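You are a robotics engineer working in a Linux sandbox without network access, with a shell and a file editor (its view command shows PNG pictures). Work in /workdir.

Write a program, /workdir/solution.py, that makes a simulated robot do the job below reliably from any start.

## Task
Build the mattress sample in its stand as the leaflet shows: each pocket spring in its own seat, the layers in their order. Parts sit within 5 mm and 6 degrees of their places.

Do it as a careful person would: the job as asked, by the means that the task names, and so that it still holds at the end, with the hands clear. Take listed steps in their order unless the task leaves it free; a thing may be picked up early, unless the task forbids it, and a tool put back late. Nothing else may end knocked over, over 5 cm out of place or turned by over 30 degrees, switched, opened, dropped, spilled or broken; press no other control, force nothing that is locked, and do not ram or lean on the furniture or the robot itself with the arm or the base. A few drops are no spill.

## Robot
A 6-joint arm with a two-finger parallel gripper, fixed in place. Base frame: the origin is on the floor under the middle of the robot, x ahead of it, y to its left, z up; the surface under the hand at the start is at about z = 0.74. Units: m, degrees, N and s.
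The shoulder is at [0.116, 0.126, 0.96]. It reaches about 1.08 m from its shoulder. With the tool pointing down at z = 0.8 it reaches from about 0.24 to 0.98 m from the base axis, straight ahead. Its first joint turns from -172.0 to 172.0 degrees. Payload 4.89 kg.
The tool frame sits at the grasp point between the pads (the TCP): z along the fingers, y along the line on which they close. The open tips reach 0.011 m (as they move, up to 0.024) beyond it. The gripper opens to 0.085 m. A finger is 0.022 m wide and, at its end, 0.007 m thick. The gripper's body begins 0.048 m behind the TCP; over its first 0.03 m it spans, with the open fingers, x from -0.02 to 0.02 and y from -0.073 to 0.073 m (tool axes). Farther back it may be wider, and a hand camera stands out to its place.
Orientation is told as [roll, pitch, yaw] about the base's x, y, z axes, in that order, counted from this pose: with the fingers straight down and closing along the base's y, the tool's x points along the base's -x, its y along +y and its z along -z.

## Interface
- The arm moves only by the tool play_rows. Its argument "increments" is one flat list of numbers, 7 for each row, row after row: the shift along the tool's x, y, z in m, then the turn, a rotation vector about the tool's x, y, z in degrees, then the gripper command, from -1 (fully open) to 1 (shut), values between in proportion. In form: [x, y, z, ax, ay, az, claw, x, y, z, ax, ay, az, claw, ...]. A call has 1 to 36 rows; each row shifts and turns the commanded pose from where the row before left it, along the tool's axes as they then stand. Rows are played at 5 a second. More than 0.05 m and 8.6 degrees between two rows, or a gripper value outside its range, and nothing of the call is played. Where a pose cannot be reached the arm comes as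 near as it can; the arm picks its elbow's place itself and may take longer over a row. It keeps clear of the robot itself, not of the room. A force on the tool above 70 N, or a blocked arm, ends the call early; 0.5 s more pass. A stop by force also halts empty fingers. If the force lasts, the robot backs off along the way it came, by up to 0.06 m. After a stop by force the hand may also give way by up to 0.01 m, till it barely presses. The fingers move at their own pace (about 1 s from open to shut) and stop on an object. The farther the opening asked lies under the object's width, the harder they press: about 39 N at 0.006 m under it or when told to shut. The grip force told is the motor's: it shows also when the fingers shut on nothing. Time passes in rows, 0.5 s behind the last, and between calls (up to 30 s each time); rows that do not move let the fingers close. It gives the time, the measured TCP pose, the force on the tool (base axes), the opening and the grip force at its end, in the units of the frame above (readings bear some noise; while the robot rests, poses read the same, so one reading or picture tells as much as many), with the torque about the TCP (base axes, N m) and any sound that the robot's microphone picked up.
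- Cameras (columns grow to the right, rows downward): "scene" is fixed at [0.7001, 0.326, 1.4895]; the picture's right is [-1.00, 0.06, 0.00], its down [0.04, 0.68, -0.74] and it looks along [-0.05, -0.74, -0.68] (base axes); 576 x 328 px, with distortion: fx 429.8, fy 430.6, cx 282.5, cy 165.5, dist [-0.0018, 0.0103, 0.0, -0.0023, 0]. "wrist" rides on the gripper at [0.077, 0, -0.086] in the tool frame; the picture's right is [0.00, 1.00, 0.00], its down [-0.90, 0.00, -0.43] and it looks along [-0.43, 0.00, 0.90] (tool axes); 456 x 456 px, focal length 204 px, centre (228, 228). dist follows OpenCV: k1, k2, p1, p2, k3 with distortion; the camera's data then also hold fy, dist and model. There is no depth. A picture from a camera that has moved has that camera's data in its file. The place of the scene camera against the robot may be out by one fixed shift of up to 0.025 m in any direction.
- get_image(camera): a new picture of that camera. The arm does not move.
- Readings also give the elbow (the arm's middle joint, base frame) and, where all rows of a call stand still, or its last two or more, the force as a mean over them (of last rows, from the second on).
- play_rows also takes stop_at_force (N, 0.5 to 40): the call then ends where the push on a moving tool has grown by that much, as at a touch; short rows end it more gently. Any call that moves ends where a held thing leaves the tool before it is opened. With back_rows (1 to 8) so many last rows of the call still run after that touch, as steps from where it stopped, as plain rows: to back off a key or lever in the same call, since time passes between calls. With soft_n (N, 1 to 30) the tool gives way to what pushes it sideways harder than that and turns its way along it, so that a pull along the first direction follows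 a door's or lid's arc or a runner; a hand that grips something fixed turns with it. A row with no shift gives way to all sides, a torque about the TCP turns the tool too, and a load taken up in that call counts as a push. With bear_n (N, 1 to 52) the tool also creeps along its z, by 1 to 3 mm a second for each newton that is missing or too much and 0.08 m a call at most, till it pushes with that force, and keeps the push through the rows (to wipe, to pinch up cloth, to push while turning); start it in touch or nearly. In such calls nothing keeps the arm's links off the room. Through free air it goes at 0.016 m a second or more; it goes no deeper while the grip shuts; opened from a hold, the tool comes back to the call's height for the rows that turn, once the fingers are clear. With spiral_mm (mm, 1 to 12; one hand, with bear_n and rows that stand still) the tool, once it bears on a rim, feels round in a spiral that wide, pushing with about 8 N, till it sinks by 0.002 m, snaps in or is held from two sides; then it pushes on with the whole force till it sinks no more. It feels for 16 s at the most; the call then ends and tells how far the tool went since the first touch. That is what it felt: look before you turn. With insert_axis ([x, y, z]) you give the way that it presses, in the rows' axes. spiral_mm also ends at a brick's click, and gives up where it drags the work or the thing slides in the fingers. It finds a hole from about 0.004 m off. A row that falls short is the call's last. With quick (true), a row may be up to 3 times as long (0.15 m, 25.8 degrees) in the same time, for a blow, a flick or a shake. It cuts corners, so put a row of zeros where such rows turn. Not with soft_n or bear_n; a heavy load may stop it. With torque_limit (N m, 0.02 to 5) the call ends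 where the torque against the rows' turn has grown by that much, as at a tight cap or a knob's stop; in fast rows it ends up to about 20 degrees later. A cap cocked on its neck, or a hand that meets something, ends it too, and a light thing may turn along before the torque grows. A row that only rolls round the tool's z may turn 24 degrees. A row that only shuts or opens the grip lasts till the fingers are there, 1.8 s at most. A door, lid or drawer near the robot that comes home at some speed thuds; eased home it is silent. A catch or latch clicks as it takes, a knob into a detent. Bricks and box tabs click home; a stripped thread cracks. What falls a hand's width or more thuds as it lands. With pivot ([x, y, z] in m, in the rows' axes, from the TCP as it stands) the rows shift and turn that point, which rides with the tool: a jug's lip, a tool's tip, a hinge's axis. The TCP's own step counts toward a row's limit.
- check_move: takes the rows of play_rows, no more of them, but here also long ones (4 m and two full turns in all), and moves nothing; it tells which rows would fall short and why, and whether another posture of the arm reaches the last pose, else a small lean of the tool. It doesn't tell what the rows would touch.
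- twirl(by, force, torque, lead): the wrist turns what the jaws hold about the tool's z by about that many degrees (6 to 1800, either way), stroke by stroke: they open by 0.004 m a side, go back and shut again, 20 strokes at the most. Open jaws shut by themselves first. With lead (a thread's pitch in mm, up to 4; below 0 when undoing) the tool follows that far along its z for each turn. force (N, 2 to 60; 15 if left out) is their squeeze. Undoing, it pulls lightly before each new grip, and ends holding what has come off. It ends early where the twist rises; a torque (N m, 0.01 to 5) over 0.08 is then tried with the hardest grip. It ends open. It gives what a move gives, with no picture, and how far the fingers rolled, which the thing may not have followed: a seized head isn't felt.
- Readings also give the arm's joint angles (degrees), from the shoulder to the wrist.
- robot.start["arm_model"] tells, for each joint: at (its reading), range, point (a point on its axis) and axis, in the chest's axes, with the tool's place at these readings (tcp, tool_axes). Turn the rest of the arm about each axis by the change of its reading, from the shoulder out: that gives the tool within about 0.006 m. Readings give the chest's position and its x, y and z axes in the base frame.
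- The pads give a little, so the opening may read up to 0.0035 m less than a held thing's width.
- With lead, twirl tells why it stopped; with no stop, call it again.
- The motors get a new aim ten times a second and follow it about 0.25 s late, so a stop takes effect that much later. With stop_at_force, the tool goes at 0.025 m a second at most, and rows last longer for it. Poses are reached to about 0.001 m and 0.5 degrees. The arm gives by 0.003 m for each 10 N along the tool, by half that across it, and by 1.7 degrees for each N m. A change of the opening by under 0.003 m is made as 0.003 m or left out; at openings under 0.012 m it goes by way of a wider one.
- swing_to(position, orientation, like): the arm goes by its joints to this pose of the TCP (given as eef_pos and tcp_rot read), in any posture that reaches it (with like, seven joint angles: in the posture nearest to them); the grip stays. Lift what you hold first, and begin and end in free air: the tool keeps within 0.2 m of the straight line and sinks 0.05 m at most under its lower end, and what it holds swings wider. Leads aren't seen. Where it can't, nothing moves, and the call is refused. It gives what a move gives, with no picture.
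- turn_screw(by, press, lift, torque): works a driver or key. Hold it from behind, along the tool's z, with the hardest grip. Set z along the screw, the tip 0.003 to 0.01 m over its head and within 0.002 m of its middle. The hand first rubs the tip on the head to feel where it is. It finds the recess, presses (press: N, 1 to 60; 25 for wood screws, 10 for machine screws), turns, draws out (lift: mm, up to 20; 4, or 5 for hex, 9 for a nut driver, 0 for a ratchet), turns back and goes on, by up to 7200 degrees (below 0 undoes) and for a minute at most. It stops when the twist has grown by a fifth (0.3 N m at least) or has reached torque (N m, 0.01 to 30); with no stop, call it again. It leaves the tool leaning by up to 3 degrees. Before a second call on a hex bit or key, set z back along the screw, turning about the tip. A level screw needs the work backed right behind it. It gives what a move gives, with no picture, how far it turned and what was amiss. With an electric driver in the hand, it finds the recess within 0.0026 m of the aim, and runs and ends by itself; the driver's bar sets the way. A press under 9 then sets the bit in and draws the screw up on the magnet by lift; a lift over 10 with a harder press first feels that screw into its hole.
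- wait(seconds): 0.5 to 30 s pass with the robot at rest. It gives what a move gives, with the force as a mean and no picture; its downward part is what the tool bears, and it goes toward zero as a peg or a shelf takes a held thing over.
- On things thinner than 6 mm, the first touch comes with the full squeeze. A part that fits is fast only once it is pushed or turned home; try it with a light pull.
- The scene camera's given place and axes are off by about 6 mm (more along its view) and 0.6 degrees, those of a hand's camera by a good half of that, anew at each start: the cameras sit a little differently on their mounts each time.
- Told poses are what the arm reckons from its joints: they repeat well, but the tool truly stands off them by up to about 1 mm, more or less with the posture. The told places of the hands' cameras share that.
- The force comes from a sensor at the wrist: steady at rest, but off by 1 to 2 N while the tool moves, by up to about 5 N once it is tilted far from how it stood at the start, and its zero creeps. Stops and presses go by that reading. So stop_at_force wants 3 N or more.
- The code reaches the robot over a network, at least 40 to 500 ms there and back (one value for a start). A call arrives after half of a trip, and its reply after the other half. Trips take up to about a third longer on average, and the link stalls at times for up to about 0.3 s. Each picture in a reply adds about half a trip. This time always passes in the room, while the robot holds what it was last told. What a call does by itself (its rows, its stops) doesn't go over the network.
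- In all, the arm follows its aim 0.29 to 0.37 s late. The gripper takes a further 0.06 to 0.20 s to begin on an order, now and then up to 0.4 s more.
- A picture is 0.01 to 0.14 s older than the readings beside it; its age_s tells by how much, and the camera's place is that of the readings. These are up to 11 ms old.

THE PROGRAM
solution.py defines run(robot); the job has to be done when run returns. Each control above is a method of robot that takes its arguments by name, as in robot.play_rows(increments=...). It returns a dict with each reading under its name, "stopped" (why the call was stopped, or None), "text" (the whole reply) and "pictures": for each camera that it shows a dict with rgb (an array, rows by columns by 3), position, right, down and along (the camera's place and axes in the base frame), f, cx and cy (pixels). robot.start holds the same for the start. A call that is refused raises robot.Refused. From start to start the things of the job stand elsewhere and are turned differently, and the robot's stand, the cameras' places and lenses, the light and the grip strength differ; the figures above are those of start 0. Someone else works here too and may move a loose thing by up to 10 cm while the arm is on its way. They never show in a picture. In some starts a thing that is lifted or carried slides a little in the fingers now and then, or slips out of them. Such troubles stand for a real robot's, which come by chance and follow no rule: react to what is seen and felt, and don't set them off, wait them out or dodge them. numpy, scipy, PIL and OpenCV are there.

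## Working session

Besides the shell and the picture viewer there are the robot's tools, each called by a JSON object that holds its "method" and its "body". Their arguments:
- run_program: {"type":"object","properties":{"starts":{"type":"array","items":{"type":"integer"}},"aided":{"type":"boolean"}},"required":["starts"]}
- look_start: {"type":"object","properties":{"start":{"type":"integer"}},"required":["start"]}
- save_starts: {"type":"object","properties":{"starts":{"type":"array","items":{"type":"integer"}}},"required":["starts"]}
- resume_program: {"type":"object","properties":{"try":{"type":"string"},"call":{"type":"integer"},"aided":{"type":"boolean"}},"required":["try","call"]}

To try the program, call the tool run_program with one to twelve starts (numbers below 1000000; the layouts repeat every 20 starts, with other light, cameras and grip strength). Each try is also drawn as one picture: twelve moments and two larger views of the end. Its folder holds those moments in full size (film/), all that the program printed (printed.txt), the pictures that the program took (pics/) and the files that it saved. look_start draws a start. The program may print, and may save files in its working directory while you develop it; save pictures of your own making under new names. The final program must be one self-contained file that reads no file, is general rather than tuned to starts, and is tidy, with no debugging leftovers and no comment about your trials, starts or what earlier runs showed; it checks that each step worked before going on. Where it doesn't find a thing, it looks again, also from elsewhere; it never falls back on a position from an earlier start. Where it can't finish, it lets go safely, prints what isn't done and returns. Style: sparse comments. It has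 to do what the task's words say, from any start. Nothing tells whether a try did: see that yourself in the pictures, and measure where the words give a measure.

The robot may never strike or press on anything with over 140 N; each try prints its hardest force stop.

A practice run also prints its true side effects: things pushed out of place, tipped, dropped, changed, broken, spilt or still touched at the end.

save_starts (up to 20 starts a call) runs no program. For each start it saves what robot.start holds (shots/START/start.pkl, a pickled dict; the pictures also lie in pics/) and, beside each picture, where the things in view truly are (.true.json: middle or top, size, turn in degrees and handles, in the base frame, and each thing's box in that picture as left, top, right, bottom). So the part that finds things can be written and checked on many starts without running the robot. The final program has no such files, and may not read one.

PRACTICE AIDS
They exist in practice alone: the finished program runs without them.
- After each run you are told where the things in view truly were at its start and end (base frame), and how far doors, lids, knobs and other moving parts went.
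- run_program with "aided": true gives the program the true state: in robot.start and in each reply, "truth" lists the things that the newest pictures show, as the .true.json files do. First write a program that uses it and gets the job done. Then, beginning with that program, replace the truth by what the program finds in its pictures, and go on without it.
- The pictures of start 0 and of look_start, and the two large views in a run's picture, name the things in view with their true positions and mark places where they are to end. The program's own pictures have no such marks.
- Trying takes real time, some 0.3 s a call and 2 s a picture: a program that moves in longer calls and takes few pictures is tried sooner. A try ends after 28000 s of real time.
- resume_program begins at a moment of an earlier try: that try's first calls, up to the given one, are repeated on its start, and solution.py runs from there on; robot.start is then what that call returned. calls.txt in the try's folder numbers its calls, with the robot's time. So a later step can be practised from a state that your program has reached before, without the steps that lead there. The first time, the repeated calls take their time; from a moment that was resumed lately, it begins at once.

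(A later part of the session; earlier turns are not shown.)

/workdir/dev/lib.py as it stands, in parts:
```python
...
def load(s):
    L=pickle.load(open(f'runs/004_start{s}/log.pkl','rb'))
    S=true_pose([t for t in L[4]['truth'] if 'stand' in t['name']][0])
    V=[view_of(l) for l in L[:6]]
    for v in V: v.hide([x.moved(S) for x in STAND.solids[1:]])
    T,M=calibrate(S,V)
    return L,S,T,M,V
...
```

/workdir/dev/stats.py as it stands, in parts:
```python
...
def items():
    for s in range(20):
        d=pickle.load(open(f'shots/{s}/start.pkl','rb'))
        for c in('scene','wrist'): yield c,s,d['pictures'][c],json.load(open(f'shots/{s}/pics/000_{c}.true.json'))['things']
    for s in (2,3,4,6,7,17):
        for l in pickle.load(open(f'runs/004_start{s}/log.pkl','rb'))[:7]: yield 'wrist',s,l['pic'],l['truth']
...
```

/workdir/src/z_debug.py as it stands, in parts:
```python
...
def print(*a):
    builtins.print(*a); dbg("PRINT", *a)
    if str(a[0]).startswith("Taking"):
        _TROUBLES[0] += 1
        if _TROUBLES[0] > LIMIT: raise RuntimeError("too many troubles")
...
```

```bash
cd /workdir && cat src/f_job.py
```

```text
# ---------------------------------------------------------------- the job

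class Job:
    ROUNDS, PATIENCE = 40, 8
    # Spots in the stand's frame to look at, each with the hand's yaw against the stand.
    NEAR = ((-0.3, 0.07, 90), (0, 0.07, 90), (0.3, 0.07, 90), (0.12, 0, 180), (-0.12, 0, 0))
    WIDE = ((-0.5, 0.15, 30), (-0.3, -0.2, 60), (0, -0.22, 90), (0.3, -0.2, 120), (0.5, 0.15, 150), (0, 0.2, 160))

    def __init__(self, robot):
        self.arm, self.world = Arm(robot), World()
        self.planner = Planner(self.arm, self.world)
        self.mount = None
        self.held = self.seat = None
        self.located, self.unsure, self.doubts = False, True, []

    # ---- moving

    def mind(self, touch_expected=False):
        """Checks the move just made for a slip or a collision."""
        arm, part = self.arm, self.held
        if part:
            part.put(arm.tool @ self.seat)
            if not arm.holds():
                self.held = None
                part.put(None)
                raise Trouble(f"the {part.shape.name} slipped out of the fingers")
        if arm.stopped and not touch_expected:
            raise Trouble(f"the arm stopped: {arm.stopped}")

    def go(self, goal, step=0.02):
        self.arm.go(goal, step)
        self.mind()

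    def feel(self, goal, force=4):
        """Moves slowly; tells how far short of the goal a touch ended the move."""
        touched = self.arm.feel(goal, force)
        self.mind(touch_expected=True)
        return apart(self.arm.tool, goal) if touched else 0.0

    def travel(self, goals):
        """Takes a clear route to the first goal that has one; tells whether there was any."""
        for goal in goals:
            for path in islice(self.planner.routes(self.arm.tool, goal, self.held, self.seat), 0, 40, 7):
                if self.arm.agrees(path):
                    self.arm.follow(path)
                    self.mind()
                    return True
        return False

    def rise(self, height):
        """Goes straight up, as far as the arm reaches."""
        for z in np.arange(height - self.arm.tool[2, 3], 0.005, -0.02):
            if self.arm.posture(between(self.arm.tool, raised(self.arm.tool, z), 8))[0].min() > -0.5:
                return self.go(raised(self.arm.tool, z))

    # ---- looking

    def view(self):
        view = View(self.arm.picture("wrist"), self.arm.tool, self.arm.opening, self.mount)
        if self.world.stand.pose is not None:
            self.world.balance(view)
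        return view

    def views_of(self, spots):
        stand = self.world.stand.pose
        return [self.view() for x, y, yaw in spots
                if self.travel(self.planner.viewpoints((stand @ pose((x, y, 0)))[:3, 3], heading(stand) + yaw))]

    def find_stand(self):
        """Takes a hint from the scene camera, and sweeps the table where that does not lead to the stand."""
        table = patch(pose(), (-0.6, 1.1), (-1.1, 1.1), (0,), 0.012)
        self.arm.unfold()
        self.rise(1.06)
        for azimuth in (None, -45, 0, -85, 40, 80):
            if azimuth is not None:
                self.travel(self.planner.viewpoints((pose(yaw=azimuth) @ pose((0.6, 0, 0)))[:3, 3], azimuth))
            for camera in ("scene", "wrist"):
                view = self.view() if camera == "wrist" else View(self.arm.picture(camera))
                view.balance(patch(self.arm.tool, (-0.3, 0.3), (-0.3, 0.3), (0,), 0.03))
                rating, T = search(STAND, [view], table, spins(4), FLAT)
                if rating > 0.4 and self.confirm_stand(T):
                    return
        raise Trouble("the stand was not found")

    def confirm_stand(self, hint):
        outward = hint[:3, 1] * np.sign(hint[:2, 1] @ hint[:2, 3])
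        self.travel(self.planner.viewpoints(hint[:3, 3], np.degrees(np.arctan2(outward[1], outward[0]))))
        view = self.view()
        view.balance(patch(hint, (-0.4, 0.4), (-0.2, 0.2), (0,), 0.03))
        rating, T = search(STAND, [view], patch(hint, (-0.1, 0.1), (-0.1, 0.1), (0,), 0.007), spins(4), FLAT)
        if rating > POOR:
            self.world.move_stand(T)
        return rating > POOR

    def survey(self):
        """Looks at everything from several sides, and further afield for what is missing."""
        world = self.world
        if not self.located:
            self.find_stand()
        views = self.views_of(self.NEAR)
        if len(views) < 2:
            raise Trouble("the hand has no way to its viewpoints")
        if self.mount is None:
            world.prepare(views, world.stand)
            T, mount = calibrate(best_fit(STAND, slid(world.stand.pose), views, FLAT)[1], views)
            if support(STAND, T, views) > FAIR:
                self.mount = mount
                world.move_stand(T)
        self.located = self.mount is not None and world.track_stand(views)
        if not self.located:
            raise Trouble("the stand is not where it was seen")
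        for part in self.doubts:
            if not world.in_stand(part):
                part.put(None)
        world.take_stock(views)
        for part in world.lost():
            if part.pose is None and part.last_seen is not None:
                x, y = (inverse(world.stand.pose) @ part.last_seen)[:2, 3]
                views += self.views_of([(x + dx, min(y + dy, 0.2), yaw) for dx, dy, yaw in ((-0.1, 0, 20), (0, -0.1, 90), (0.1, 0, 160))])
                world.take_stock(views[-6:])
        if world.lost():
            world.take_stock(views[:5] + self.views_of(self.WIDE))
        self.unsure, self.doubts = False, []

    def look(self):
        """Checks the part in the hand and those near it in a new picture."""
        world, view = self.world, self.view()
        if self.held:
            self.measure_held(view)
        for part in world.parts:
            if part is not self.held and part.pose is not None:
                if np.linalg.norm((part.pose - view.tool)[:2, 3]) < 0.17 and world.track(part, [view]) is False:
                    self.doubts.append(part)
        return view

    def between_fingers(self, part, guess, view, spread):
        """The rating and the pose of a part in or next to the grip."""
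        self.world.prepare([view], part)
        shape, best, tries = part.shape.squeezed(self.arm.opening), (0, guess), [(pose(), spread)]
        if self.held:
            slides = [pose((0, 0, 0.007)), pose((0.006, 0, 0)), pose((-0.006, 0, 0))] + [pose(pitch=a) for a in (8, -8, 16, -16)]
            tries += [(slide, spread) for slide in slides]
            if shape.round:
                # A spring's tilt shows poorly, so it counts as unchanged while that fits.
                tries.insert(0, (pose(), (*spread[:3], 0.2, 0.2, 0.01)))
        for number, (slide, spread) in enumerate(tries):
            T = fit(shape, view.tool @ slide @ inverse(view.tool) @ guess, [view], spread, (10, 7, 4, 3, 2, 2))
            best = max(best, (support(shape, T, [view]) - 0.08 * (number > 0), T), key=lambda c: c[0])
            if best[0] > GOOD:
                break
        return best

    def measure_held(self, view):
        shape = self.held.shape
        self.world.prepare([view], self.held)
        if pinched(shape, self.seat) or exposure(shape, view.tool @ self.seat, view) < 0.2:
            return
        spread = (0.004, 0.004, 0.005, 3, 3, 0.01) if shape.round else (0.002, 0.002, 0.005, 0.3, 3, 1)
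        rating, T = self.between_fingers(self.held, view.tool @ self.seat, view, spread)
        if rating < POOR:
            raise Trouble(f"the {shape.name} is not in the fingers as it was taken")
        self.seat = inverse(view.tool) @ T
        self.held.put(T)

    # ---- handling

    def hover(self, part, tool):
        """Brings the open hand above a pose at a part, and checks the part from there."""
        self.arm.asked = READY
        if not self.travel([raised(tool, HOVER)]):
            raise Trouble(f"there is no clear way to the {part.shape.name}")
        self.look()
        if self.doubts:
            raise Trouble(f"the {self.doubts[0].shape.name} is not where it was seen")

    def push(self, part, first, last):
        self.arm.grip(POINTED)
        blocked = self.feel(first) or self.feel(last, 6)
        self.go(shifted(self.arm.tool, 0.01 * unit((first - last)[:3, 3])))
        self.rise(self.arm.tool[2, 3] + HOVER)
        self.arm.grip(READY)
        self.unsure = True
        if blocked:
            raise Trouble(f"the {part.shape.name} could not be pushed clear")

    def pick(self, part, tool, grip):
        arm, shape = self.arm, part.shape
        self.go(raised(tool, HOVER))
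        if self.feel(tool) > 0.003:
            raise Trouble(f"the hand met something on its way down to the {shape.name}")
        guess, play = self.world.resting(part)
        rating, T = self.between_fingers(part, guess, self.view(), LOOSE if play is LOOSE else (0.003, 0.003, 0.0003, 0.1, 0.1, 1))
        if rating < POOR or apart(T, guess) > 0.006:
            raise Trouble(f"the {shape.name} is not where it was seen")
        arm.grip(max(shape.height - 0.009, 0.012) if pinched(shape, grip) else SHUT)
        if not arm.holds():
            raise Trouble(f"the fingers closed on nothing instead of the {shape.name}")
        seat = aligned(shape, inverse(arm.tool) @ T, inverse(grip))
        seat[1, 3] = 0
        self.held, self.seat = part, seat
        self.go(raised(arm.tool, LIFT), 0.01)

    def carry(self, slot):
        """Takes the held part to where it can move in; gives the target, or None if there is no way."""
        part, planner = self.held, self.planner
        options = planner.landings(part, self.seat, slot, planner.targets(part, slot))
        for _, target in sorted(options, key=lambda o: o[0] + planner.wrist_travel(self.arm.tool, o[1] @ inverse(self.seat)) / 300):
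            if self.travel(planner.approaches(part, self.seat, slot, target, self.arm.tool)):
                return target
        return None

    def insert(self, slot, target):
        """Lowers the held part into its slot; tells whether it sits right there."""
        part, shape = self.held, self.held.shape

        def tool_at(height):
            places = [T for _, T in self.planner.targets(part, slot)]
            return raised(min(places, key=lambda T: turn_between(T, target)), height) @ inverse(self.seat)

        if not self.world.stand_stays(self.look()):
            raise Trouble("the stand is not where it was seen")
        headroom = self.planner.headroom(part, target, slot)
        if any(map(self.world.in_stand, self.doubts)) or slot not in self.world.progress()[1]:
            raise Trouble("a part in the stand has shifted")
        if not self.travel([tool_at(headroom)]):
            return False
        entry = 0.016 if shape.round else max(headroom - 0.014, 0.012)
        place = self.world.place(slot)[1]
        for _ in range(3):
            if clearance(apply(tool_at(0), hand_points(READY, 0.007)), self.world.stand.solids) < 0:
                break
            self.go(tool_at(headroom))
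            short = 1.0
            if not self.feel(tool_at(entry)):
                self.look()
                self.go(tool_at(entry))
                short = self.feel(tool_at(-0.004))
            if self.spring_seated(place) if shape.round else short < 0.007 or self.layer_eased(place):
                if not shape.round:
                    part.put(aligned(shape, place, part.pose))
                return True
            print(f"The {shape.name} stopped off its place; lifting it again.")
            self.go(raised(self.arm.tool, tool_at(headroom)[2, 3] - self.arm.tool[2, 3]), 0.01)
            self.look()
        return False

    def spring_seated(self, place):
        self.measure_held(self.view())
        off, turn = misfit(self.held.shape, self.held.pose, place)
        return off < 0.003 and turn < 3

    def layer_eased(self, place):
        """Frees a layer whose end rides high on a post and presses it level; tells whether it is down."""
        for _ in range(5):
            self.measure_held(self.view())
            error = inverse(place) @ aligned(self.held.shape, self.held.pose, place)
            slope, height = error[2, 0], error[2, 3]
            if abs(slope) < 0.04 and height < 0.006:
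                return True
            away = -0.0012 * np.sign(slope) * (abs(slope) > 0.025)
            self.go(shifted(self.arm.tool, place[:3, :3] @ (away, 0, 0.002)))
            self.feel(raised(self.arm.tool, -max(height, 0) - 0.007), 8)
        return False

    def set_aside(self):
        """Puts the held part on a free spot of the table, or else down where it is."""
        part = self.held
        target = self.carry(None)
        if target is None:
            lowest = apply(part.pose, part.shape.hull)[:, 2].min()
            self.feel(raised(self.arm.tool, TABLE - lowest))
        else:
            try:
                self.measure_held(self.view())
            except Trouble as trouble:
                print(f"Putting it down as it is: {trouble}.")
            self.go(raised(target, 0.03) @ inverse(self.seat))
            self.feel(raised(target, -0.001) @ inverse(self.seat))
        self.doubts.append(part)
        self.release()

    def release(self):
        self.held = self.seat = None
        self.arm.let_go()
        self.rise(self.arm.tool[2, 3] + HOVER)

    def transfer(self, part, slot, tool, grip):
        self.pick(part, tool, grip)
        target = self.carry(slot) if slot else None
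        if target is not None and self.insert(slot, target):
            self.release()
            self.look()
        else:
            self.set_aside()

    def advance(self):
        """Makes the next move, following a part that lies a little differently than planned."""
        for _ in range(4):
            part, slot, grasp, push = self.planner.next_move()
            seen = part.pose
            self.hover(part, (grasp or push)[0])
            if push and apart(part.pose, seen) < 0.005:
                return self.push(part, *push)
            if grasp:
                planned, grip = grasp
                tool = aligned(part.shape, part.pose, planned @ inverse(grip)) @ grip
                if apart(tool, planned) < 0.01 and turn_between(tool, planned) < 6:
                    if self.planner.room(tool, HOVER, self.planner.obstacles()) > 0.0015:
                        return self.transfer(part, slot, tool, grip)
        raise Trouble("the next part does not stay where it was seen")

    def back_off(self):
        """Leaves the hand empty and clear of the things."""
        if self.held:
            self.rise(self.arm.tool[2, 3] + LIFT)
            self.set_aside()
        elif self.arm.asked != READY:
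            self.arm.grip(READY)
        self.rise(max(self.arm.tool[2, 3], TABLE + RIM + 0.04))

    def done(self):
        return not self.world.progress()[1]

    def build(self):
        troubles = 0
        for _ in range(self.ROUNDS):
            try:
                if troubles:
                    self.back_off()
                if self.unsure or self.doubts:
                    self.survey()
                if self.done():
                    return
                self.planner.whim = 0.5 * troubles
                self.advance()
                troubles = 0
            except Trouble as trouble:
                print(f"Taking stock again: {trouble}.")
                self.unsure, troubles = True, troubles + 1
                if troubles == self.PATIENCE:
                    return

    def finish(self):
        try:
            self.back_off()
            self.rise(1.06)
        except Trouble as trouble:
            print(f"While leaving: {trouble}.")
        seated = [] if self.world.stand.pose is None else self.world.progress()[0]
        missing = [part.shape.name for part in self.world.parts if part not in seated]
        print("Not in place: " + ", ".join(missing) + "." if missing else "The sample is built.")


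def run(robot):
    job = Job(robot)
    job.build()
    job.finish()
```

```bash
cd /workdir && ls shots | wc -l && ls shots/0 shots/0/pics && cat > dev/tmp.py <<'E'
import json,glob,numpy as np
from PIL import Image, ImageDraw
tiles=[]
for s in list(range(0,20))+list(range(100,116)):
    f=glob.glob(f'shots/{s}/pics/*scene.true.json')
    if not f: continue
    t=json.load(open(f[0]))
    t=t if isinstance(t,list) else t.get('things',t)
    im=Image.open(f[0].replace('.true.json','.png')).convert('RGB')
    for x in t:
        if x['name']=='leaflet':
            b=[v for k,v in x.items() if 'box' in k][0]
            c=im.crop(b); c=c.resize((300,int(300*c.height/c.width)),Image.LANCZOS)
            ImageDraw.Draw(c).text((2,2),str(s),fill=(255,0,0)); tiles.append(c)
print(len(tiles))
W=Image.new('RGB',(1500,200*((len(tiles)+4)//5)))
for i,c in enumerate(tiles): W.paste(c.crop((0,0,300,200)),(300*(i%5),200*(i//5)))
W.save('pics/w.png')
E
python3 -m dev.tmp
```

```text
160
shots/0:
pics
start.pkl

shots/0/pics:
000_scene.json
000_scene.png
000_scene.true.json
000_wrist.json
000_wrist.png
000_wrist.true.json
1
```

{"method": "run_program", "body": {"starts": [40,41,42,43,44,45,46,47,48,49,193,128], "aided": true}}

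```text
start 40: the program ran to its end; ended at 494 s after 229 calls; force stops 0; side effects: none; picture: runs/039_start40/film.png
truly, at the start (base frame, m): base foam middle [0.899, -0.204, 0.752], turned 139.0 degrees; pocket spring middle [0.694, -0.526, 0.79], turned -47.0 degrees; pocket spring middle [0.739, -0.42, 0.79], turned 4.0 degrees; pocket spring middle [0.66, -0.606, 0.79], turned 107.0 degrees; pocket spring middle [0.57, -0.556, 0.79], turned 158.0 degrees; felt pad middle [0.306, -0.693, 0.748], turned 74.0 degrees; latex layer middle [0.786, -0.238, 0.752], turned -43.0 degrees; quilted top middle [0.432, -0.573, 0.753], turned -44.0 degrees
truly, at the end (base frame, m): base foam middle [0.58, -0.369, 0.774], turned 45.0 degrees; pocket spring middle [0.638, -0.311, 0.83], turned -31.0 degrees; pocket spring middle [0.599, -0.349, 0.83], turned 4.0 degrees; pocket spring middle [0.561, -0.387, 0.83], turned 107.0 degrees; pocket spring middle [0.521, -0.427, 0.83], turned 173.0 degrees; felt pad middle [0.579, -0.369, 0.888], turned 45.0 degrees; latex layer middle [0.58, -0.368, 0.908], turned -135.0 degrees; quilted top middle [0.579, -0.367, 0.933], turned 45.0 degrees; sample stand middle [0.58, -0.368, 0.831], turned -135.0 degrees; leaflet middle [0.834, -0.644, 0.873], turned -134.0 degrees
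Taking stock again: the hand met something on its way down to the base foam.
The sample is built.

start 41: the program ran to its end; ended at 401 s after 194 calls; force stops 0; side effects: none; picture: runs/039_start41/film.png
truly, at the start (base frame, m): base foam middle [0.551, 0.531, 0.752], turned 46.0 degrees; pocket spring middle [0.71, 0.224, 0.79], turned 116.0 degrees; pocket spring middle [0.797, 0.24, 0.79], turned 85.0 degrees; pocket spring middle [0.762, 0.13, 0.79], turned 92.0 degrees; pocket spring middle [0.705, 0.051, 0.79], turned 176.0 degrees; felt pad middle [0.659, -0.246, 0.748], turned -134.0 degrees; latex layer middle [0.583, 0.372, 0.752], turned 0.0 degrees; quilted top middle [0.61, -0.066, 0.753], turned 5.0 degrees; sample stand middle [0.57, 0.15, 0.831], turned -90.0 degrees
truly, at the end (base frame, m): base foam middle [0.57, 0.15, 0.774], turned 90.0 degrees; pocket spring middle [0.57, 0.123, 0.83], turned 85.0 degrees; pocket spring middle [0.569, 0.069, 0.83], turned 176.0 degrees; felt pad middle [0.57, 0.15, 0.888], turned -90.0 degrees; latex layer middle [0.571, 0.15, 0.908], turned -90.0 degrees; quilted top middle [0.57, 0.15, 0.933], turned 90.0 degrees; sample stand middle [0.57, 0.15, 0.831], turned -90.0 degrees; leaflet middle [0.955, 0.113, 0.873], turned -95.0 degrees
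The sample is built.

start 42: the program ran to its end; ended at 363 s after 195 calls; force stops 0; side effects: none; picture: runs/039_start42/film.png
truly, at the start (base frame, m): base foam middle [0.778, -0.239, 0.752], turned -49.0 degrees; pocket spring middle [0.639, -0.5, 0.79], turned 91.0 degrees; pocket spring middle [0.72, -0.459, 0.79], turned -167.0 degrees; pocket spring middle [0.57, -0.659, 0.79], turned -118.0 degrees; pocket spring middle [0.672, -0.603, 0.79], turned -73.0 degrees; felt pad middle [0.235, -0.652, 0.748], turned -59.0 degrees; latex layer middle [0.74, -0.35, 0.752], turned -41.0 degrees; quilted top middle [0.349, -0.603, 0.753], turned -47.0 degrees
truly, at the end (base frame, m): base foam middle [0.509, -0.439, 0.774], turned -135.0 degrees; pocket spring middle [0.567, -0.382, 0.83], turned 90.0 degrees; pocket spring middle [0.528, -0.42, 0.83], turned -167.0 degrees; pocket spring middle [0.491, -0.458, 0.83], turned -118.0 degrees; pocket spring middle [0.451, -0.496, 0.83], turned -88.0 degrees; felt pad middle [0.51, -0.438, 0.888], turned 45.0 degrees; latex layer middle [0.509, -0.438, 0.908], turned -135.0 degrees; quilted top middle [0.51, -0.438, 0.933], turned 45.0 degrees; sample stand middle [0.509, -0.438, 0.831], turned -135.0 degrees
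The sample is built.

start 43: the program ran to its end; ended at 383 s after 196 calls; force stops 0; side effects: none; picture: runs/039_start43/film.png
truly, at the start (base frame, m): base foam middle [0.77, -0.167, 0.752], turned 95.0 degrees; pocket spring middle [0.638, -0.398, 0.79], turned -40.0 degrees; pocket spring middle [0.741, -0.461, 0.79], turned -170.0 degrees; pocket spring middle [0.549, -0.635, 0.79], turned -129.0 degrees; pocket spring middle [0.556, -0.527, 0.79], turned 78.0 degrees; felt pad middle [0.211, -0.654, 0.748], turned 97.0 degrees; latex layer middle [0.625, -0.242, 0.752], turned -46.0 degrees; quilted top middle [0.361, -0.573, 0.753], turned -44.0 degrees; pole cap middle [0.902, 0.081, 0.749], turned -45.0 degrees
truly, at the end (base frame, m): base foam middle [0.474, -0.403, 0.774], turned 45.0 degrees; pocket spring middle [0.532, -0.346, 0.83], turned -55.0 degrees; pocket spring middle [0.455, -0.422, 0.83], turned 175.0 degrees; pocket spring middle [0.493, -0.384, 0.83], turned -128.0 degrees; pocket spring middle [0.417, -0.459, 0.83], turned 63.0 degrees; felt pad middle [0.475, -0.403, 0.888], turned 45.0 degrees; latex layer middle [0.474, -0.403, 0.908], turned -135.0 degrees; quilted top middle [0.474, -0.403, 0.933], turned 45.0 degrees; sample stand middle [0.474, -0.403, 0.831], turned -135.0 degrees
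The sample is built.

start 44: the program ran to its end; ended at 433 s after 195 calls; force stops 0; side effects: none; picture: runs/039_start44/film.png
truly, at the start (base frame, m): base foam middle [0.627, 0.483, 0.752], turned -151.0 degrees; pocket spring middle [0.715, 0.126, 0.79], turned -9.0 degrees; pocket spring middle [0.731, 0.219, 0.79], turned 7.0 degrees; pocket spring middle [0.772, 0.019, 0.79], turned -81.0 degrees; pocket spring middle [0.69, 0.043, 0.79], turned -35.0 degrees; felt pad middle [0.672, -0.23, 0.748], turned 163.0 degrees; latex layer middle [0.621, 0.31, 0.752], turned 0.0 degrees; quilted top middle [0.663, -0.104, 0.753], turned -1.0 degrees; sample stand middle [0.57, 0.1, 0.831], turned -90.0 degrees; thread guide bar middle [0.62, 0.66, 0.748], turned 0.0 degrees
truly, at the end (base frame, m): base foam middle [0.569, 0.099, 0.774], turned 90.0 degrees; pocket spring middle [0.569, 0.181, 0.83], turned 6.0 degrees; pocket spring middle [0.569, 0.127, 0.83], turned 7.0 degrees; pocket spring middle [0.569, 0.072, 0.83], turned -111.0 degrees; felt pad middle [0.57, 0.1, 0.888], turned -90.0 degrees; latex layer middle [0.57, 0.101, 0.908], turned -90.0 degrees; quilted top middle [0.57, 0.1, 0.933], turned 90.0 degrees; sample stand middle [0.57, 0.1, 0.831], turned -90.0 degrees
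The sample is built.

start 45: the program ran to its end; ended at 359 s after 194 calls; force stops 0; side effects: none; picture: runs/039_start45/film.png
truly, at the start (base frame, m): base foam middle [0.458, -0.756, 0.752], turned -37.0 degrees; pocket spring middle [0.181, -0.686, 0.79], turned -108.0 degrees; pocket spring middle [-0.008, -0.796, 0.79], turned -121.0 degrees; pocket spring middle [-0.045, -0.698, 0.79], turned 18.0 degrees; pocket spring middle [0.178, -0.772, 0.79], turned -11.0 degrees; felt pad middle [-0.247, -0.618, 0.748], turned 91.0 degrees; latex layer middle [0.261, -0.659, 0.752], turned -89.0 degrees; quilted top middle [-0.161, -0.627, 0.753], turned -86.0 degrees; sample stand middle [0.05, -0.57, 0.831], turned 180.0 degrees
truly, at the end (base frame, m): base foam middle [0.049, -0.57, 0.774], turned 0.0 degrees; pocket spring middle [0.13, -0.571, 0.83], turned -137.0 degrees; pocket spring middle [0.023, -0.57, 0.83], turned -121.0 degrees; pocket spring middle [0.077, -0.571, 0.83], turned 18.0 degrees; pocket spring middle [-0.031, -0.571, 0.83], turned -26.0 degrees; felt pad middle [0.051, -0.571, 0.888], turned 180.0 degrees; latex layer middle [0.05, -0.57, 0.908], turned 180.0 degrees; quilted top middle [0.05, -0.571, 0.933], turned 0.0 degrees; sample stand middle [0.05, -0.57, 0.831], turned 180.0 degrees
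The sample is built.

start 46: the program ran to its end; ended at 494 s after 243 calls; force stops 0; side effects: none; picture: runs/039_start46/film.png
truly, at the start (base frame, m): base foam middle [0.77, -0.114, 0.752], turned -47.0 degrees; pocket spring middle [0.698, -0.432, 0.79], turned 169.0 degrees; pocket spring middle [0.777, -0.368, 0.79], turned -142.0 degrees; pocket spring middle [0.76, -0.484, 0.79], turned -130.0 degrees; pocket spring middle [0.605, -0.549, 0.79], turned 43.0 degrees; felt pad middle [0.4, -0.677, 0.748], turned -25.0 degrees; latex layer middle [0.818, -0.277, 0.752], turned -46.0 degrees; quilted top middle [0.459, -0.551, 0.753], turned 139.0 degrees
truly, at the end (base frame, m): base foam middle [0.58, -0.368, 0.774], turned -135.0 degrees; pocket spring middle [0.638, -0.311, 0.83], turned 178.0 degrees; pocket spring middle [0.6, -0.35, 0.83], turned -150.0 degrees; pocket spring middle [0.561, -0.387, 0.83], turned -119.0 degrees; pocket spring middle [0.522, -0.426, 0.83], turned 43.0 degrees; felt pad middle [0.58, -0.367, 0.888], turned 45.0 degrees; latex layer middle [0.581, -0.367, 0.908], turned -135.0 degrees; quilted top middle [0.58, -0.368, 0.933], turned -135.0 degrees; sample stand middle [0.58, -0.368, 0.831], turned -135.0 degrees
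Taking stock again: the white spring is not where it was seen.
Taking stock again: the latex layer slipped out of the fingers.
The sample is built.

start 47: the program ran to its end; ended at 599 s after 292 calls; force stops 0; side effects: none; picture: runs/039_start47/film.png
truly, at the start (base frame, m): base foam middle [0.714, -0.241, 0.752], turned -60.0 degrees; pocket spring middle [0.624, -0.604, 0.79], turned 155.0 degrees; pocket spring middle [0.491, -0.631, 0.79], turned -12.0 degrees; pocket spring middle [0.776, -0.449, 0.79], turned -96.0 degrees; pocket spring middle [0.581, -0.715, 0.79], turned 15.0 degrees; felt pad middle [0.328, -0.767, 0.748], turned -35.0 degrees; latex layer middle [0.579, -0.281, 0.752], turned -41.0 degrees; quilted top middle [0.43, -0.723, 0.753], turned -47.0 degrees; sample stand middle [0.474, -0.474, 0.831], turned -135.0 degrees
truly, at the end (base frame, m): base foam middle [0.474, -0.475, 0.774], turned -135.0 degrees; pocket spring middle [0.532, -0.417, 0.83], turned 176.0 degrees; pocket spring middle [0.494, -0.456, 0.83], turned -12.0 degrees; pocket spring middle [0.457, -0.494, 0.83], turned -112.0 degrees; pocket spring middle [0.417, -0.533, 0.83], turned 0.0 degrees; felt pad middle [0.473, -0.474, 0.888], turned 45.0 degrees; latex layer middle [0.474, -0.475, 0.908], turned -135.0 degrees; quilted top middle [0.537, -0.539, 0.764], turned 41.0 degrees; sample stand middle [0.474, -0.474, 0.831], turned -135.0 degrees
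Taking stock again: the quilted top slipped out of the fingers.
Taking stock again: no part of the next step can be taken.
Taking stock again: no part of the next step can be taken.
Taking stock again: no part of the next step can be taken.
Taking stock again: no part of the next step can be taken.
Taking stock again: no part of the next step can be taken.
Taking stock again: no part of the next step can be taken.
Taking stock again: no part of the next step can be taken.
Not in place: quilted top.

start 48: the program ran to its end; ended at 402 s after 195 calls; force stops 0; side effects: none; picture: runs/039_start48/film.png
truly, at the start (base frame, m): base foam middle [0.865, -0.179, 0.752], turned 9.0 degrees; pocket spring middle [0.556, -0.557, 0.79], turned -46.0 degrees; pocket spring middle [0.715, -0.407, 0.79], turned 77.0 degrees; pocket spring middle [0.772, -0.473, 0.79], turned -27.0 degrees; pocket spring middle [0.668, -0.494, 0.79], turned 114.0 degrees; felt pad middle [0.239, -0.638, 0.748], turned 3.0 degrees; latex layer middle [0.755, -0.322, 0.752], turned -47.0 degrees; quilted top middle [0.423, -0.581, 0.753], turned -51.0 degrees; sample stand middle [0.545, -0.403, 0.831], turned -135.0 degrees
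truly, at the end (base frame, m): base foam middle [0.545, -0.404, 0.774], turned 45.0 degrees; felt pad middle [0.545, -0.403, 0.888], turned 45.0 degrees; latex layer middle [0.546, -0.402, 0.908], turned -135.0 degrees; quilted top middle [0.545, -0.403, 0.933], turned 45.0 degrees; sample stand middle [0.545, -0.403, 0.831], turned -135.0 degrees
The sample is built.

start 49: the program ran to its end; ended at 490 s after 232 calls; force stops 0; side effects: none; picture: runs/039_start49/film.png
truly, at the start (base frame, m): base foam middle [0.401, -0.654, 0.752], turned -84.0 degrees; pocket spring middle [0.064, -0.811, 0.79], turned 102.0 degrees; pocket spring middle [0.196, -0.684, 0.79], turned -18.0 degrees; pocket spring middle [0.07, -0.695, 0.79], turned 15.0 degrees; pocket spring middle [-0.019, -0.744, 0.79], turned -18.0 degrees; felt pad middle [-0.23, -0.475, 0.748], turned 93.0 degrees; latex layer middle [0.306, -0.587, 0.752], turned -90.0 degrees; quilted top middle [-0.134, -0.594, 0.753], turned -89.0 degrees; sample stand middle [0.1, -0.57, 0.831], turned 180.0 degrees; leaflet middle [0.123, -0.967, 0.873], turned 178.0 degrees
truly, at the end (base frame, m): base foam middle [0.099, -0.571, 0.774], turned -180.0 degrees; pocket spring middle [0.019, -0.571, 0.83], turned 87.0 degrees; pocket spring middle [0.127, -0.572, 0.83], turned -18.0 degrees; pocket spring middle [0.073, -0.571, 0.83], turned 15.0 degrees; pocket spring middle [0.181, -0.571, 0.83], turned -11.0 degrees; felt pad middle [0.099, -0.569, 0.888], turned 0.0 degrees; latex layer middle [0.1, -0.57, 0.908], turned -180.0 degrees; quilted top middle [0.1, -0.57, 0.933], turned 0.0 degrees; sample stand middle [0.1, -0.57, 0.831], turned -180.0 degrees
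The sample is built.

start 193: the program ran to its end; ended at 377 s after 201 calls; force stops 0; side effects: none; picture: runs/039_start193/film.png
truly, at the start (base frame, m): base foam middle [0.667, 0.431, 0.752], turned -162.0 degrees; pocket spring middle [0.806, 0.14, 0.79], turned -68.0 degrees; pocket spring middle [0.721, 0.12, 0.79], turned -31.0 degrees; pocket spring middle [0.694, -0.013, 0.79], turned 168.0 degrees; pocket spring middle [0.78, -0.077, 0.79], turned -26.0 degrees; felt pad middle [0.628, -0.386, 0.748], turned 138.0 degrees; latex layer middle [0.636, 0.257, 0.752], turned 4.0 degrees; quilted top middle [0.561, -0.18, 0.753], turned 7.0 degrees
truly, at the end (base frame, m): base foam middle [0.57, 0.05, 0.774], turned 90.0 degrees; felt pad middle [0.57, 0.05, 0.888], turned 90.0 degrees; latex layer middle [0.57, 0.051, 0.908], turned -90.0 degrees; quilted top middle [0.571, 0.05, 0.933], turned 90.0 degrees; sample stand middle [0.57, 0.05, 0.831], turned -90.0 degrees
The sample is built.

start 128: the program ran to its end; ended at 485 s after 217 calls; force stops 0; side effects: none; picture: runs/039_start128/film.png
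truly, at the start (base frame, m): base foam middle [0.865, -0.18, 0.752], turned 9.0 degrees; pocket spring middle [0.556, -0.558, 0.79], turned -46.0 degrees; pocket spring middle [0.715, -0.407, 0.79], turned 77.0 degrees; pocket spring middle [0.771, -0.473, 0.79], turned -27.0 degrees; pocket spring middle [0.667, -0.494, 0.79], turned 114.0 degrees; felt pad middle [0.238, -0.638, 0.748], turned 2.0 degrees; latex layer middle [0.755, -0.322, 0.752], turned -47.0 degrees; quilted top middle [0.423, -0.581, 0.753], turned -51.0 degrees
truly, at the end (base frame, m): base foam middle [0.544, -0.404, 0.774], turned 45.0 degrees; pocket spring middle [0.485, -0.462, 0.83], turned -46.0 degrees; pocket spring middle [0.563, -0.384, 0.83], turned 77.0 degrees; pocket spring middle [0.525, -0.422, 0.83], turned -27.0 degrees; pocket spring middle [0.601, -0.345, 0.83], turned 129.0 degrees; felt pad middle [0.543, -0.404, 0.888], turned 45.0 degrees; latex layer middle [0.544, -0.402, 0.908], turned -135.0 degrees; quilted top middle [0.543, -0.403, 0.933], turned 45.0 degrees; sample stand middle [0.544, -0.403, 0.831], turned -135.0 degrees
Taking stock again: the hand met something on its way down to the felt pad.
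The sample is built.
```

```bash
cd /workdir && python3 -m dev.score '039*'; grep -n "slipped" runs/039_start47/debug.txt; tail -60 runs/039_start47/debug.txt | cut -c1-200 | head -40; ls runs/039_start47/ runs/039_start47/film
```

```text
039_start128 1.0 0.8 0.1 0.1 2.4 1.4 1.0 1.0 stand moved 0.0
039_start193 0.0 0.0 0.0 0.0 1.4 0.0 1.0 1.0 stand moved 0.0
039_start40 1.0 0.8 0.1 0.1 2.4 1.4 0.0 1.4 stand moved 0.0
039_start41 0.0 1.4 1.0 0.0 1.0 0.0 1.0 0.0 stand moved 0.0
039_start42 1.0 1.5 1.1 1.4 1.0 1.0 0.0 1.0 stand moved 0.0
039_start43 0.0 0.8 0.1 0.1 1.3 1.0 0.0 0.0 stand moved 0.0
039_start44 1.4 1.0 1.0 1.4 1.4 0.0 1.0 0.0 stand moved 0.0
039_start45 1.0 1.4 1.0 0.0 1.0 1.4 0.0 1.0 stand moved 0.0
039_start46 0.0 0.8 1.4 0.1 1.0 1.0 1.4 0.0 stand moved 0.0
039_start47 1.0 0.8 1.4 2.3 1.7 1.0 1.0 191.7/t25 stand moved 0.0
039_start48 1.0 1.9 1.9 1.1 0.4 0.0 1.4 0.0 stand moved 0.0
039_start49 1.4 1.0 2.0 1.0 1.0 1.4 0.0 0.0 stand moved 0.0
235:PRINT Taking stock again: the quilted top slipped out of the fingers.
    base foam [0.4, 0.6, 34.0] yaw -0.0 tilt 0.0 err [-0.2, -0.2, 0.5] tilt 0 
    white spring [-81.9, -0.3, 88.9] yaw -57.6 tilt 0.0 err [-0.6, -1.1, -0.7] tilt 0 
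    blue spring [26.8, 1.0, 88.9] yaw -124.6 tilt 0.0 err [0.6, -1.2, -0.6] tilt 0 
    blue spring [-26.4, 0.5, 88.9] yaw -97.1 tilt 0.0 err [0.5, -1.0, -0.7] tilt 0 
    white spring [82.5, 0.4, 89.0] yaw 21.4 tilt 0.0 err [0.5, -1.1, -0.4] tilt 0 
    felt pad [1.3, -0.3, 147.9] yaw -0.4 tilt 0.0 err [0.5, 0.3, 0.5] tilt 0 
    latex layer [0.4, 0.7, 168.1] yaw 0.1 tilt 0.1 err [-0.5, -0.1, 0.7] tilt 0 
    quilted top [0.5, 90.0, 23.4] yaw 175.8 tilt 24.4 err [-0.8, -0.6, -0.1] tilt 25
PRINT Taking stock again: no part of the next step can be taken.
 pic 68 call 249 t 500.3 ['views_of', 'survey'] z 1.049 w 0.072 f 0.1 cam [0.8, 0.1, -0.0]
 pic 69 call 252 t 504.8 ['views_of', 'survey'] z 1.050 w 0.072 f 0.1 cam [0.4, 0.2, 0.3]
 pic 70 call 255 t 509.4 ['views_of', 'survey'] z 1.048 w 0.072 f 0.0 cam [0.5, 0.3, -0.1]
 pic 71 call 258 t 514.7 ['views_of', 'survey'] z 1.050 w 0.072 f 0.0 cam [0.4, 0.7, 0.2]
 pic 72 call 261 t 523.0 ['views_of', 'survey'] z 1.050 w 0.072 f 0.1 cam [0.1, -0.4, -0.2]
   stand True [473.8, -473.8] -134.97 0.75 exp 0.57
SURVEY mount [1.3, 2.0, 1.9] stand [473.8, -473.8] leaflet [-9.9, 309.3, 0.7] yaw -1.5 tilt 0.1 
    base foam [0.4, 0.6, 34.0] yaw -0.0 tilt 0.0 err [-0.3, -0.3, 0.2] tilt 0 
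    white spring [-81.9, -0.3, 88.9] yaw -57.6 tilt 0.0 err [-0.6, -1.2, -1.0] tilt 0 
    blue spring [26.8, 1.0, 88.9] yaw -124.6 tilt 0.0 err [0.6, -1.3, -0.9] tilt 0 
    blue spring [-26.4, 0.5, 88.9] yaw -97.1 tilt 0.0 err [0.5, -1.0, -1.0] tilt 0 
    white spring [82.5, 0.4, 89.0] yaw 21.4 tilt 0.0 err [0.4, -1.1, -0.8] tilt 0 
    felt pad [1.3, -0.3, 147.9] yaw -0.4 tilt 0.0 err [0.5, 0.2, 0.1] tilt 0 
    latex layer [0.2, 0.9, 168.1] yaw 0.0 tilt 0.1 err [-0.6, 0.1, 0.3] tilt 0 
    quilted top [0.6, 90.3, 23.6] yaw 175.8 tilt 24.3 err [-0.9, -0.4, -0.3] tilt 25
PRINT Taking stock again: no part of the next step can be taken.
 pic 73 call 264 t 534.5 ['views_of', 'survey'] z 1.050 w 0.072 f 0.1 cam [0.3, 0.2, 0.0]
 pic 74 call 267 t 539.2 ['views_of', 'survey'] z 1.048 w 0.072 f 0.1 cam [0.7, 0.1, 0.2]
 pic 75 call 270 t 543.8 ['views_of', 'survey'] z 1.049 w 0.072 f 0.0 cam [0.6, 0.2, 0.0]
 pic 76 call 273 t 548.9 ['views_of', 'survey'] z 1.049 w 0.072 f 0.0 cam [0.2, 0.7, 0.1]
 pic 77 call 276 t 557.2 ['views_of', 'survey'] z 1.050 w 0.072 f 0.1 cam [-0.3, -0.1, -0.0]
   stand True [473.8, -474.1] -135.06 0.77 exp 0.57
SURVEY mount [1.3, 2.0, 1.9] stand [473.8, -474.1] leaflet [-10.6, 309.1, 0.5] yaw -1.5 tilt 0.1 
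    base foam [0.4, 0.6, 34.0] yaw -0.0 tilt 0.0 err [-0.1, -0.1, 0.4] tilt 0 
    white spring [-81.9, -0.3, 88.9] yaw -57.6 tilt 0.0 err [-0.4, -1.0, -0.7] tilt 0 
    blue spring [26.8, 1.0, 88.9] yaw -124.6 tilt 0.0 err [0.8, -1.2, -0.7] tilt 0 
    blue spring [-26.4, 0.5, 88.9] yaw -97.1 tilt 0.0 err [0.7, -0.9, -0.7] tilt 0 
    white spring [82.5, 0.4, 89.0] yaw 21.4 tilt 0.0 err [0.7, -1.1, -0.6] tilt 0 
    felt pad [1.3, -0.3, 147.9] yaw -0.4 tilt 0.0 err [0.7, 0.4, 0.4] tilt 0 
    latex layer [0.1, 0.7, 168.1] yaw 0.1 tilt 0.1 err [-0.5, -0.0, 0.6] tilt 0 
    quilted top [0.2, 90.1, 23.6] yaw 175.8 tilt 24.4 err [-0.9, -0.5, -0.1] tilt 25
runs/039_start47/:
calls.txt
debug.txt
film
film.png
log.pkl
pics
printed.txt
solution.py

runs/039_start47/film:
00_0s.png
01_24s.png
02_54s.png
03_90s.png
04_122s.png
05_154s.png
06_207s.png
07_257s.png
08_323s.png
09_408s.png
10_509s.png
11_599s.png
```

View /workdir/runs/039_start47/film.png

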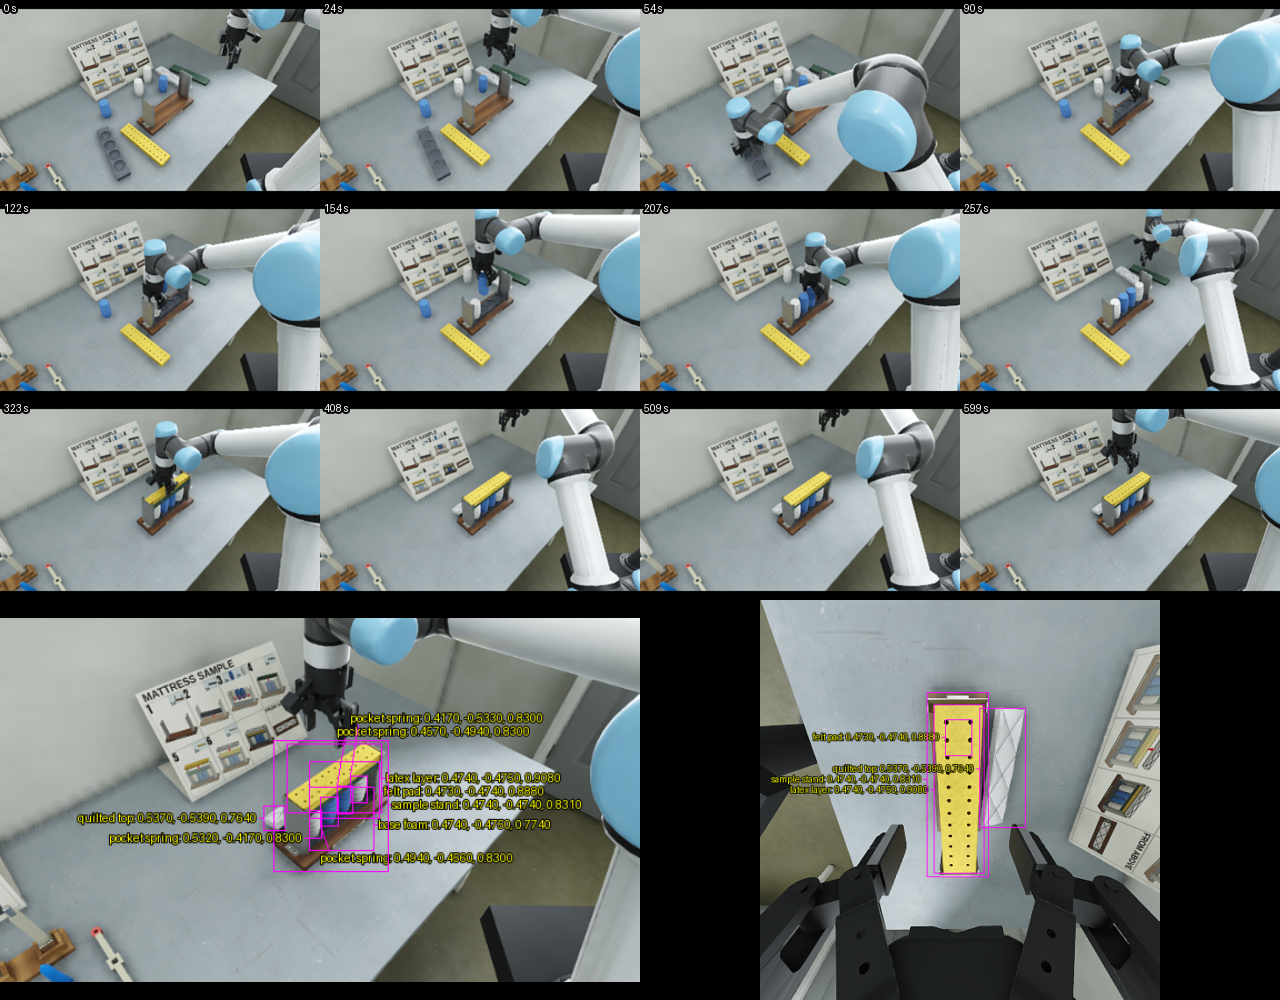

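```bash
cd /workdir && cat dev/t_lying.py dev/lib.py dev/ed.py dev/d.sh; nproc; grep -n -B6 -A3 "met something" runs/039_start40/debug.txt runs/039_start128/debug.txt | cut -c1-220
```

```text
from dev.t_plan import *
from multiprocessing import Pool
def one(a):
    s,seed=a;rng=np.random.default_rng(seed*100+s)
    st=pickle.load(open(f'shots/{s}/start.pkl','rb'));A=Arm(Rb(st));W=world_of(s);P=Planner(A,W)
    n=rng.choice([0,5,6,7]) if sys.argv[1]=='L' else rng.choice([0,7]) if sys.argv[1]=='U' else rng.integers(1,5)
    for p,(sh,T) in list(zip(W.parts,sum(W.places(),[])))[:n]: p.put(T)
    part=W.parts[n];S=W.stand.pose;sh=part.shape;edge_=rng.random()<.5
    for k in range(5000):
        y=rng.uniform(.09,.14)*rng.choice([-1,1])
        if sh.round: T=S@pose((rng.uniform(-.2,.2),y,.0255),yaw=rng.uniform(0,360),pitch=90)
        elif sys.argv[1]=='U': T=S@pose((rng.uniform(-.08,.08),y*1.1,sh.height/2),yaw=rng.normal()*15,roll=180)
        elif edge_: T=S@pose((rng.uniform(-.03,.03),y,.028),yaw=rng.normal()*5,roll=rng.choice([90,-90]))
        else: T=S@pose((rng.uniform(-.03,.03),y*.8,sh.height/2),yaw=rng.normal()*3)
        if clearance(apply(T,sh.hull),W.solids(part))>0.001: break
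    part.put(levelled(sh,T));D=inverse(S)@T
    A.tool=next(P.viewpoints(S[:3,3],heading(S)+90));out=[f'{s} n{n} at {D[0,3]:.2f},{D[1,3]:.3f} z {np.round(D[:3,2],1)}:'];t0=time.time()
    for k in range(9):
        if part in W.progress()[0]: break
        try: p,slot,gr,push=P.next_move()
        except Trouble: out.append('FAIL');break
        if push:
            d=(push[1]-push[0])[:3,3];way=unit(d);ln=np.linalg.norm(d)-.008
            p.put(shifted(p.pose,way*ln));out.append(f'push {p.shape.colour}{np.round(way*ln@S[:3,:3],2)[:2]}')
            out.append('lean%.0f'%(180-tilt(push[0])));A.tool=raised(push[1],HOVER);continue
        tool,g=gr;seat=inverse(g)
        opts=sorted(P.landings(p,seat,slot,P.targets(p,slot)),key=lambda o:o[0]+P.wrist_travel(tool,o[1]@g)/300)
        opts=[o for o in opts if any(P.linked(raised(tool,LIFT),x,p,seat) for x in P.approaches(p,seat,slot,o[1],tool))]
        target=opts[0][1]
        if p is part or not slot: out.append('%s%s(lean %.0f>%.0f sh %.0f)'%('S' if p is part else p.shape.colour,'!' if slot else '^' if tilt(target)<10 else '_',180-tilt(tool),180-tilt(target@g),g[0,3]*1000))
        p.put(pose([*(target@pose((-.128,0,0)))[:2,3],TABLE+p.shape.height/2],heading(target))@pose((.128,0,0)) if abs(target[2,0])>.7 and not p.shape.round else levelled(p.shape,target) if p.shape.round or tilt(target)<10 or tilt(target)>170 else pose([*(target[:3,3]-.02*unit(target[:3,2]*[-1,-1,0]))[:2],TABLE+p.shape.height/2],heading(target)));A.tool=raised(target@g,HOVER)
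    else: out.append('LOOP')
    return ' '.join(out)+' %.0fs'%(time.time()-t0)
if __name__=='__main__':
    for r in Pool(2).imap(one,[(s,int(k)) for k in sys.argv[2:] for s in range(0,20,2) for s in [s+int(k)%2]]): print(r,flush=True)
import glob,pickle,json,sys,time
exec(''.join(open(f).read() for f in sorted(glob.glob('/workdir/src/[a-y]_*.py'))))
sys.path.insert(0,'/workdir')
from dev.mont import mont
np.set_printoptions(precision=2,suppress=True,linewidth=200)
def tool_of(l): return pose(l['p'],l['rot'][2],l['rot'][1],l['rot'][0])@DOWN
def view_of(l,mount=None): return View(l['pic'],tool_of(l) if l['cam']=='wrist' else None,l['width'],mount if l['cam']=='wrist' else None)
def draw(v,items=(),f=1,mask=True):
    im=np.clip(v.rgb[:,:,::-1],0,255).astype('u1').copy()
    if mask:
        m=cv2.resize((v.reach<8).astype('u1'),None,fx=3,fy=3,interpolation=cv2.INTER_NEAREST)[:im.shape[0],:im.shape[1]]
        im[cv2.morphologyEx(m,cv2.MORPH_GRADIENT,np.ones((2,2),'u1'))>0]=(255,0,255)
    im=cv2.resize(im,None,fx=f,fy=f,interpolation=cv2.INTER_CUBIC)
    for s,T in items:
        p=apply(T,s.outline(v,T)[0]);uv=v.project(p)[0];seen=v.sight(p)[2]
        for q,o in zip(uv,seen):
            if np.abs(q).max()<2000: cv2.circle(im,tuple(int(x) for x in np.rint(((q+.5)*f-.5)*16)),14,(0,0,255) if o else (255,255,0),-1,cv2.LINE_AA,4)
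    return im
def true_pose(t):
    c=list(t['centre'])
    if 'stand' in t['name']:c[2]=.74
    return pose(c,t['yaw'])
SH=[FOAM,WHITE,BLUE,BLUE,WHITE,FELT,LATEX,QUILT]
def load(s):
    L=pickle.load(open(f'runs/004_start{s}/log.pkl','rb'))
    S=true_pose([t for t in L[4]['truth'] if 'stand' in t['name']][0])
    V=[view_of(l) for l in L[:6]]
    for v in V: v.hide([x.moved(S) for x in STAND.solids[1:]])
    T,M=calibrate(S,V)
    return L,S,T,M,V
ALL=[STAND,LEAFLET]+SH
def logview(l): return View(l['pic'],l['tool'],l['width'],l['mount'])
def logworld(l):
    W=World()
    for t,T in zip((W.stand,W.leaflet,*W.parts),l['poses']): t.put(T)
    return W
def getlog(r): return pickle.load(open(glob.glob(f'/workdir/runs/{r}/log.pkl')[0],'rb'))
def sub(f,a,b):
    s=open(f).read(); assert s.count(a)==1,(f,s.count(a),a); open(f,'w').write(s.replace(a,b))
def block(f,start,end,new):
    s=open(f).read(); i=s.index(start); j=s.index(end,i+1) if end else len(s); open(f,'w').write(s[:i]+new+s[j:])
A,B,C,D,E,F,Z=['/workdir/src/'+x for x in('a_shapes.py','b_vision.py','c_world.py','d_arm.py','e_plan.py','f_job.py','z_debug.py')]
#!/bin/sh
# compact debug view: d.sh run [from-pattern]
grep -v -e "^   go" -e "views_of" -e "^    [a-z]" runs/$1/debug.txt | sed -e 's/ cam \[.*//' -e 's/the force on the tool changed.*tool got/F/' -e "s/', '/</" | cut -c1-190
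2
runs/039_start40/debug.txt-29- pic 8 call 28 t 64.8 ['look', 'hover'] z 0.837 w 0.0726 f 0.0 cam [0.7, -0.4, -0.4]
runs/039_start40/debug.txt-30-   track base foam True [-341.6, 109.8, 12.4] yaw -86.4 tilt 0.1 0.87 err [0.9, 0.6, -0.5] tilt 0
runs/039_start40/debug.txt-31-   track latex layer True [-237.3, 54.5, 12.9] yaw -87.3 tilt 0.1 0.83 err [1.2, 1.1, -0.1] tilt 0
runs/039_start40/debug.txt-32-   go [-0.0, -0.1, 0.2] [-0.3, -0.3, 0.24]
runs/039_start40/debug.txt-33-   stop 30 stopped in row 14: the force on the tool changed by as much as was asked; the commanded pose now lies on the row's line, as far along as the tool got [0.899, -0.2052, 0.7788] [0.0
runs/039_start40/debug.txt-34-   feel [0.2, -0.0, -14.4] [-0.2, -0.3, 0.24] [0.0, 0.2, -0.3]
runs/039_start40/debug.txt:35:PRINT Taking stock again: the hand met something on its way down to the base foam.
runs/039_start40/debug.txt-36-   go [-0.8, -0.4, -0.3] [0.0, 0.2, 0.0]
runs/039_start40/debug.txt-37- pic 9 call 35 t 83.8 ['views_of', 'survey'] z 1.057 w 0.0726 f 0.1 cam [-0.3, 0.6, 0.7]
runs/039_start40/debug.txt-38- pic 10 call 38 t 88.8 ['views_of', 'survey'] z 1.049 w 0.0726 f 0.0 cam [-0.6, 1.1, 0.5]
--
runs/039_start128/debug.txt-181-MOVE felt pad (2, 0) tool in part [-25.0, -0.0, 16.9] lean 0 
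runs/039_start128/debug.txt-182- pic 35 call 132 t 288.2 ['look', 'hover'] z 0.840 w 0.072 f 0.0 cam [0.2, 1.0, 0.0]
runs/039_start128/debug.txt-183-   track felt pad True [381.8, -50.0, 8.4] yaw -42.6 tilt 0.1 0.96 err [-0.1, -0.5, -0.1] tilt 0
runs/039_start128/debug.txt-184-   go [-0.6, 0.4, -0.1] [0.1, -0.01, 0.03]
runs/039_start128/debug.txt-185-   stop 134 stopped in row 17: the force on the tool changed by as much as was asked; the commanded pose now lies on the row's line, as far along as the tool got [0.2625, -0.6362, 0.7704] 
runs/039_start128/debug.txt-186-   feel [-0.2, -0.3, -5.6] [0.1, -0.01, 0.03] [0.4, -0.9, -0.1]
runs/039_start128/debug.txt:187:PRINT Taking stock again: the hand met something on its way down to the felt pad.
runs/039_start128/debug.txt-188-   go [0.2, 0.1, -0.7] [0.0, -0.0, 0.0]
runs/039_start128/debug.txt-189- pic 36 call 139 t 307.0 ['views_of', 'survey'] z 1.057 w 0.072 f 0.0 cam [-0.5, -0.1, -0.1]
runs/039_start128/debug.txt-190- pic 37 call 142 t 312.1 ['views_of', 'survey'] z 1.048 w 0.072 f 0.1 cam [-0.5, 0.1, 0.0]
```

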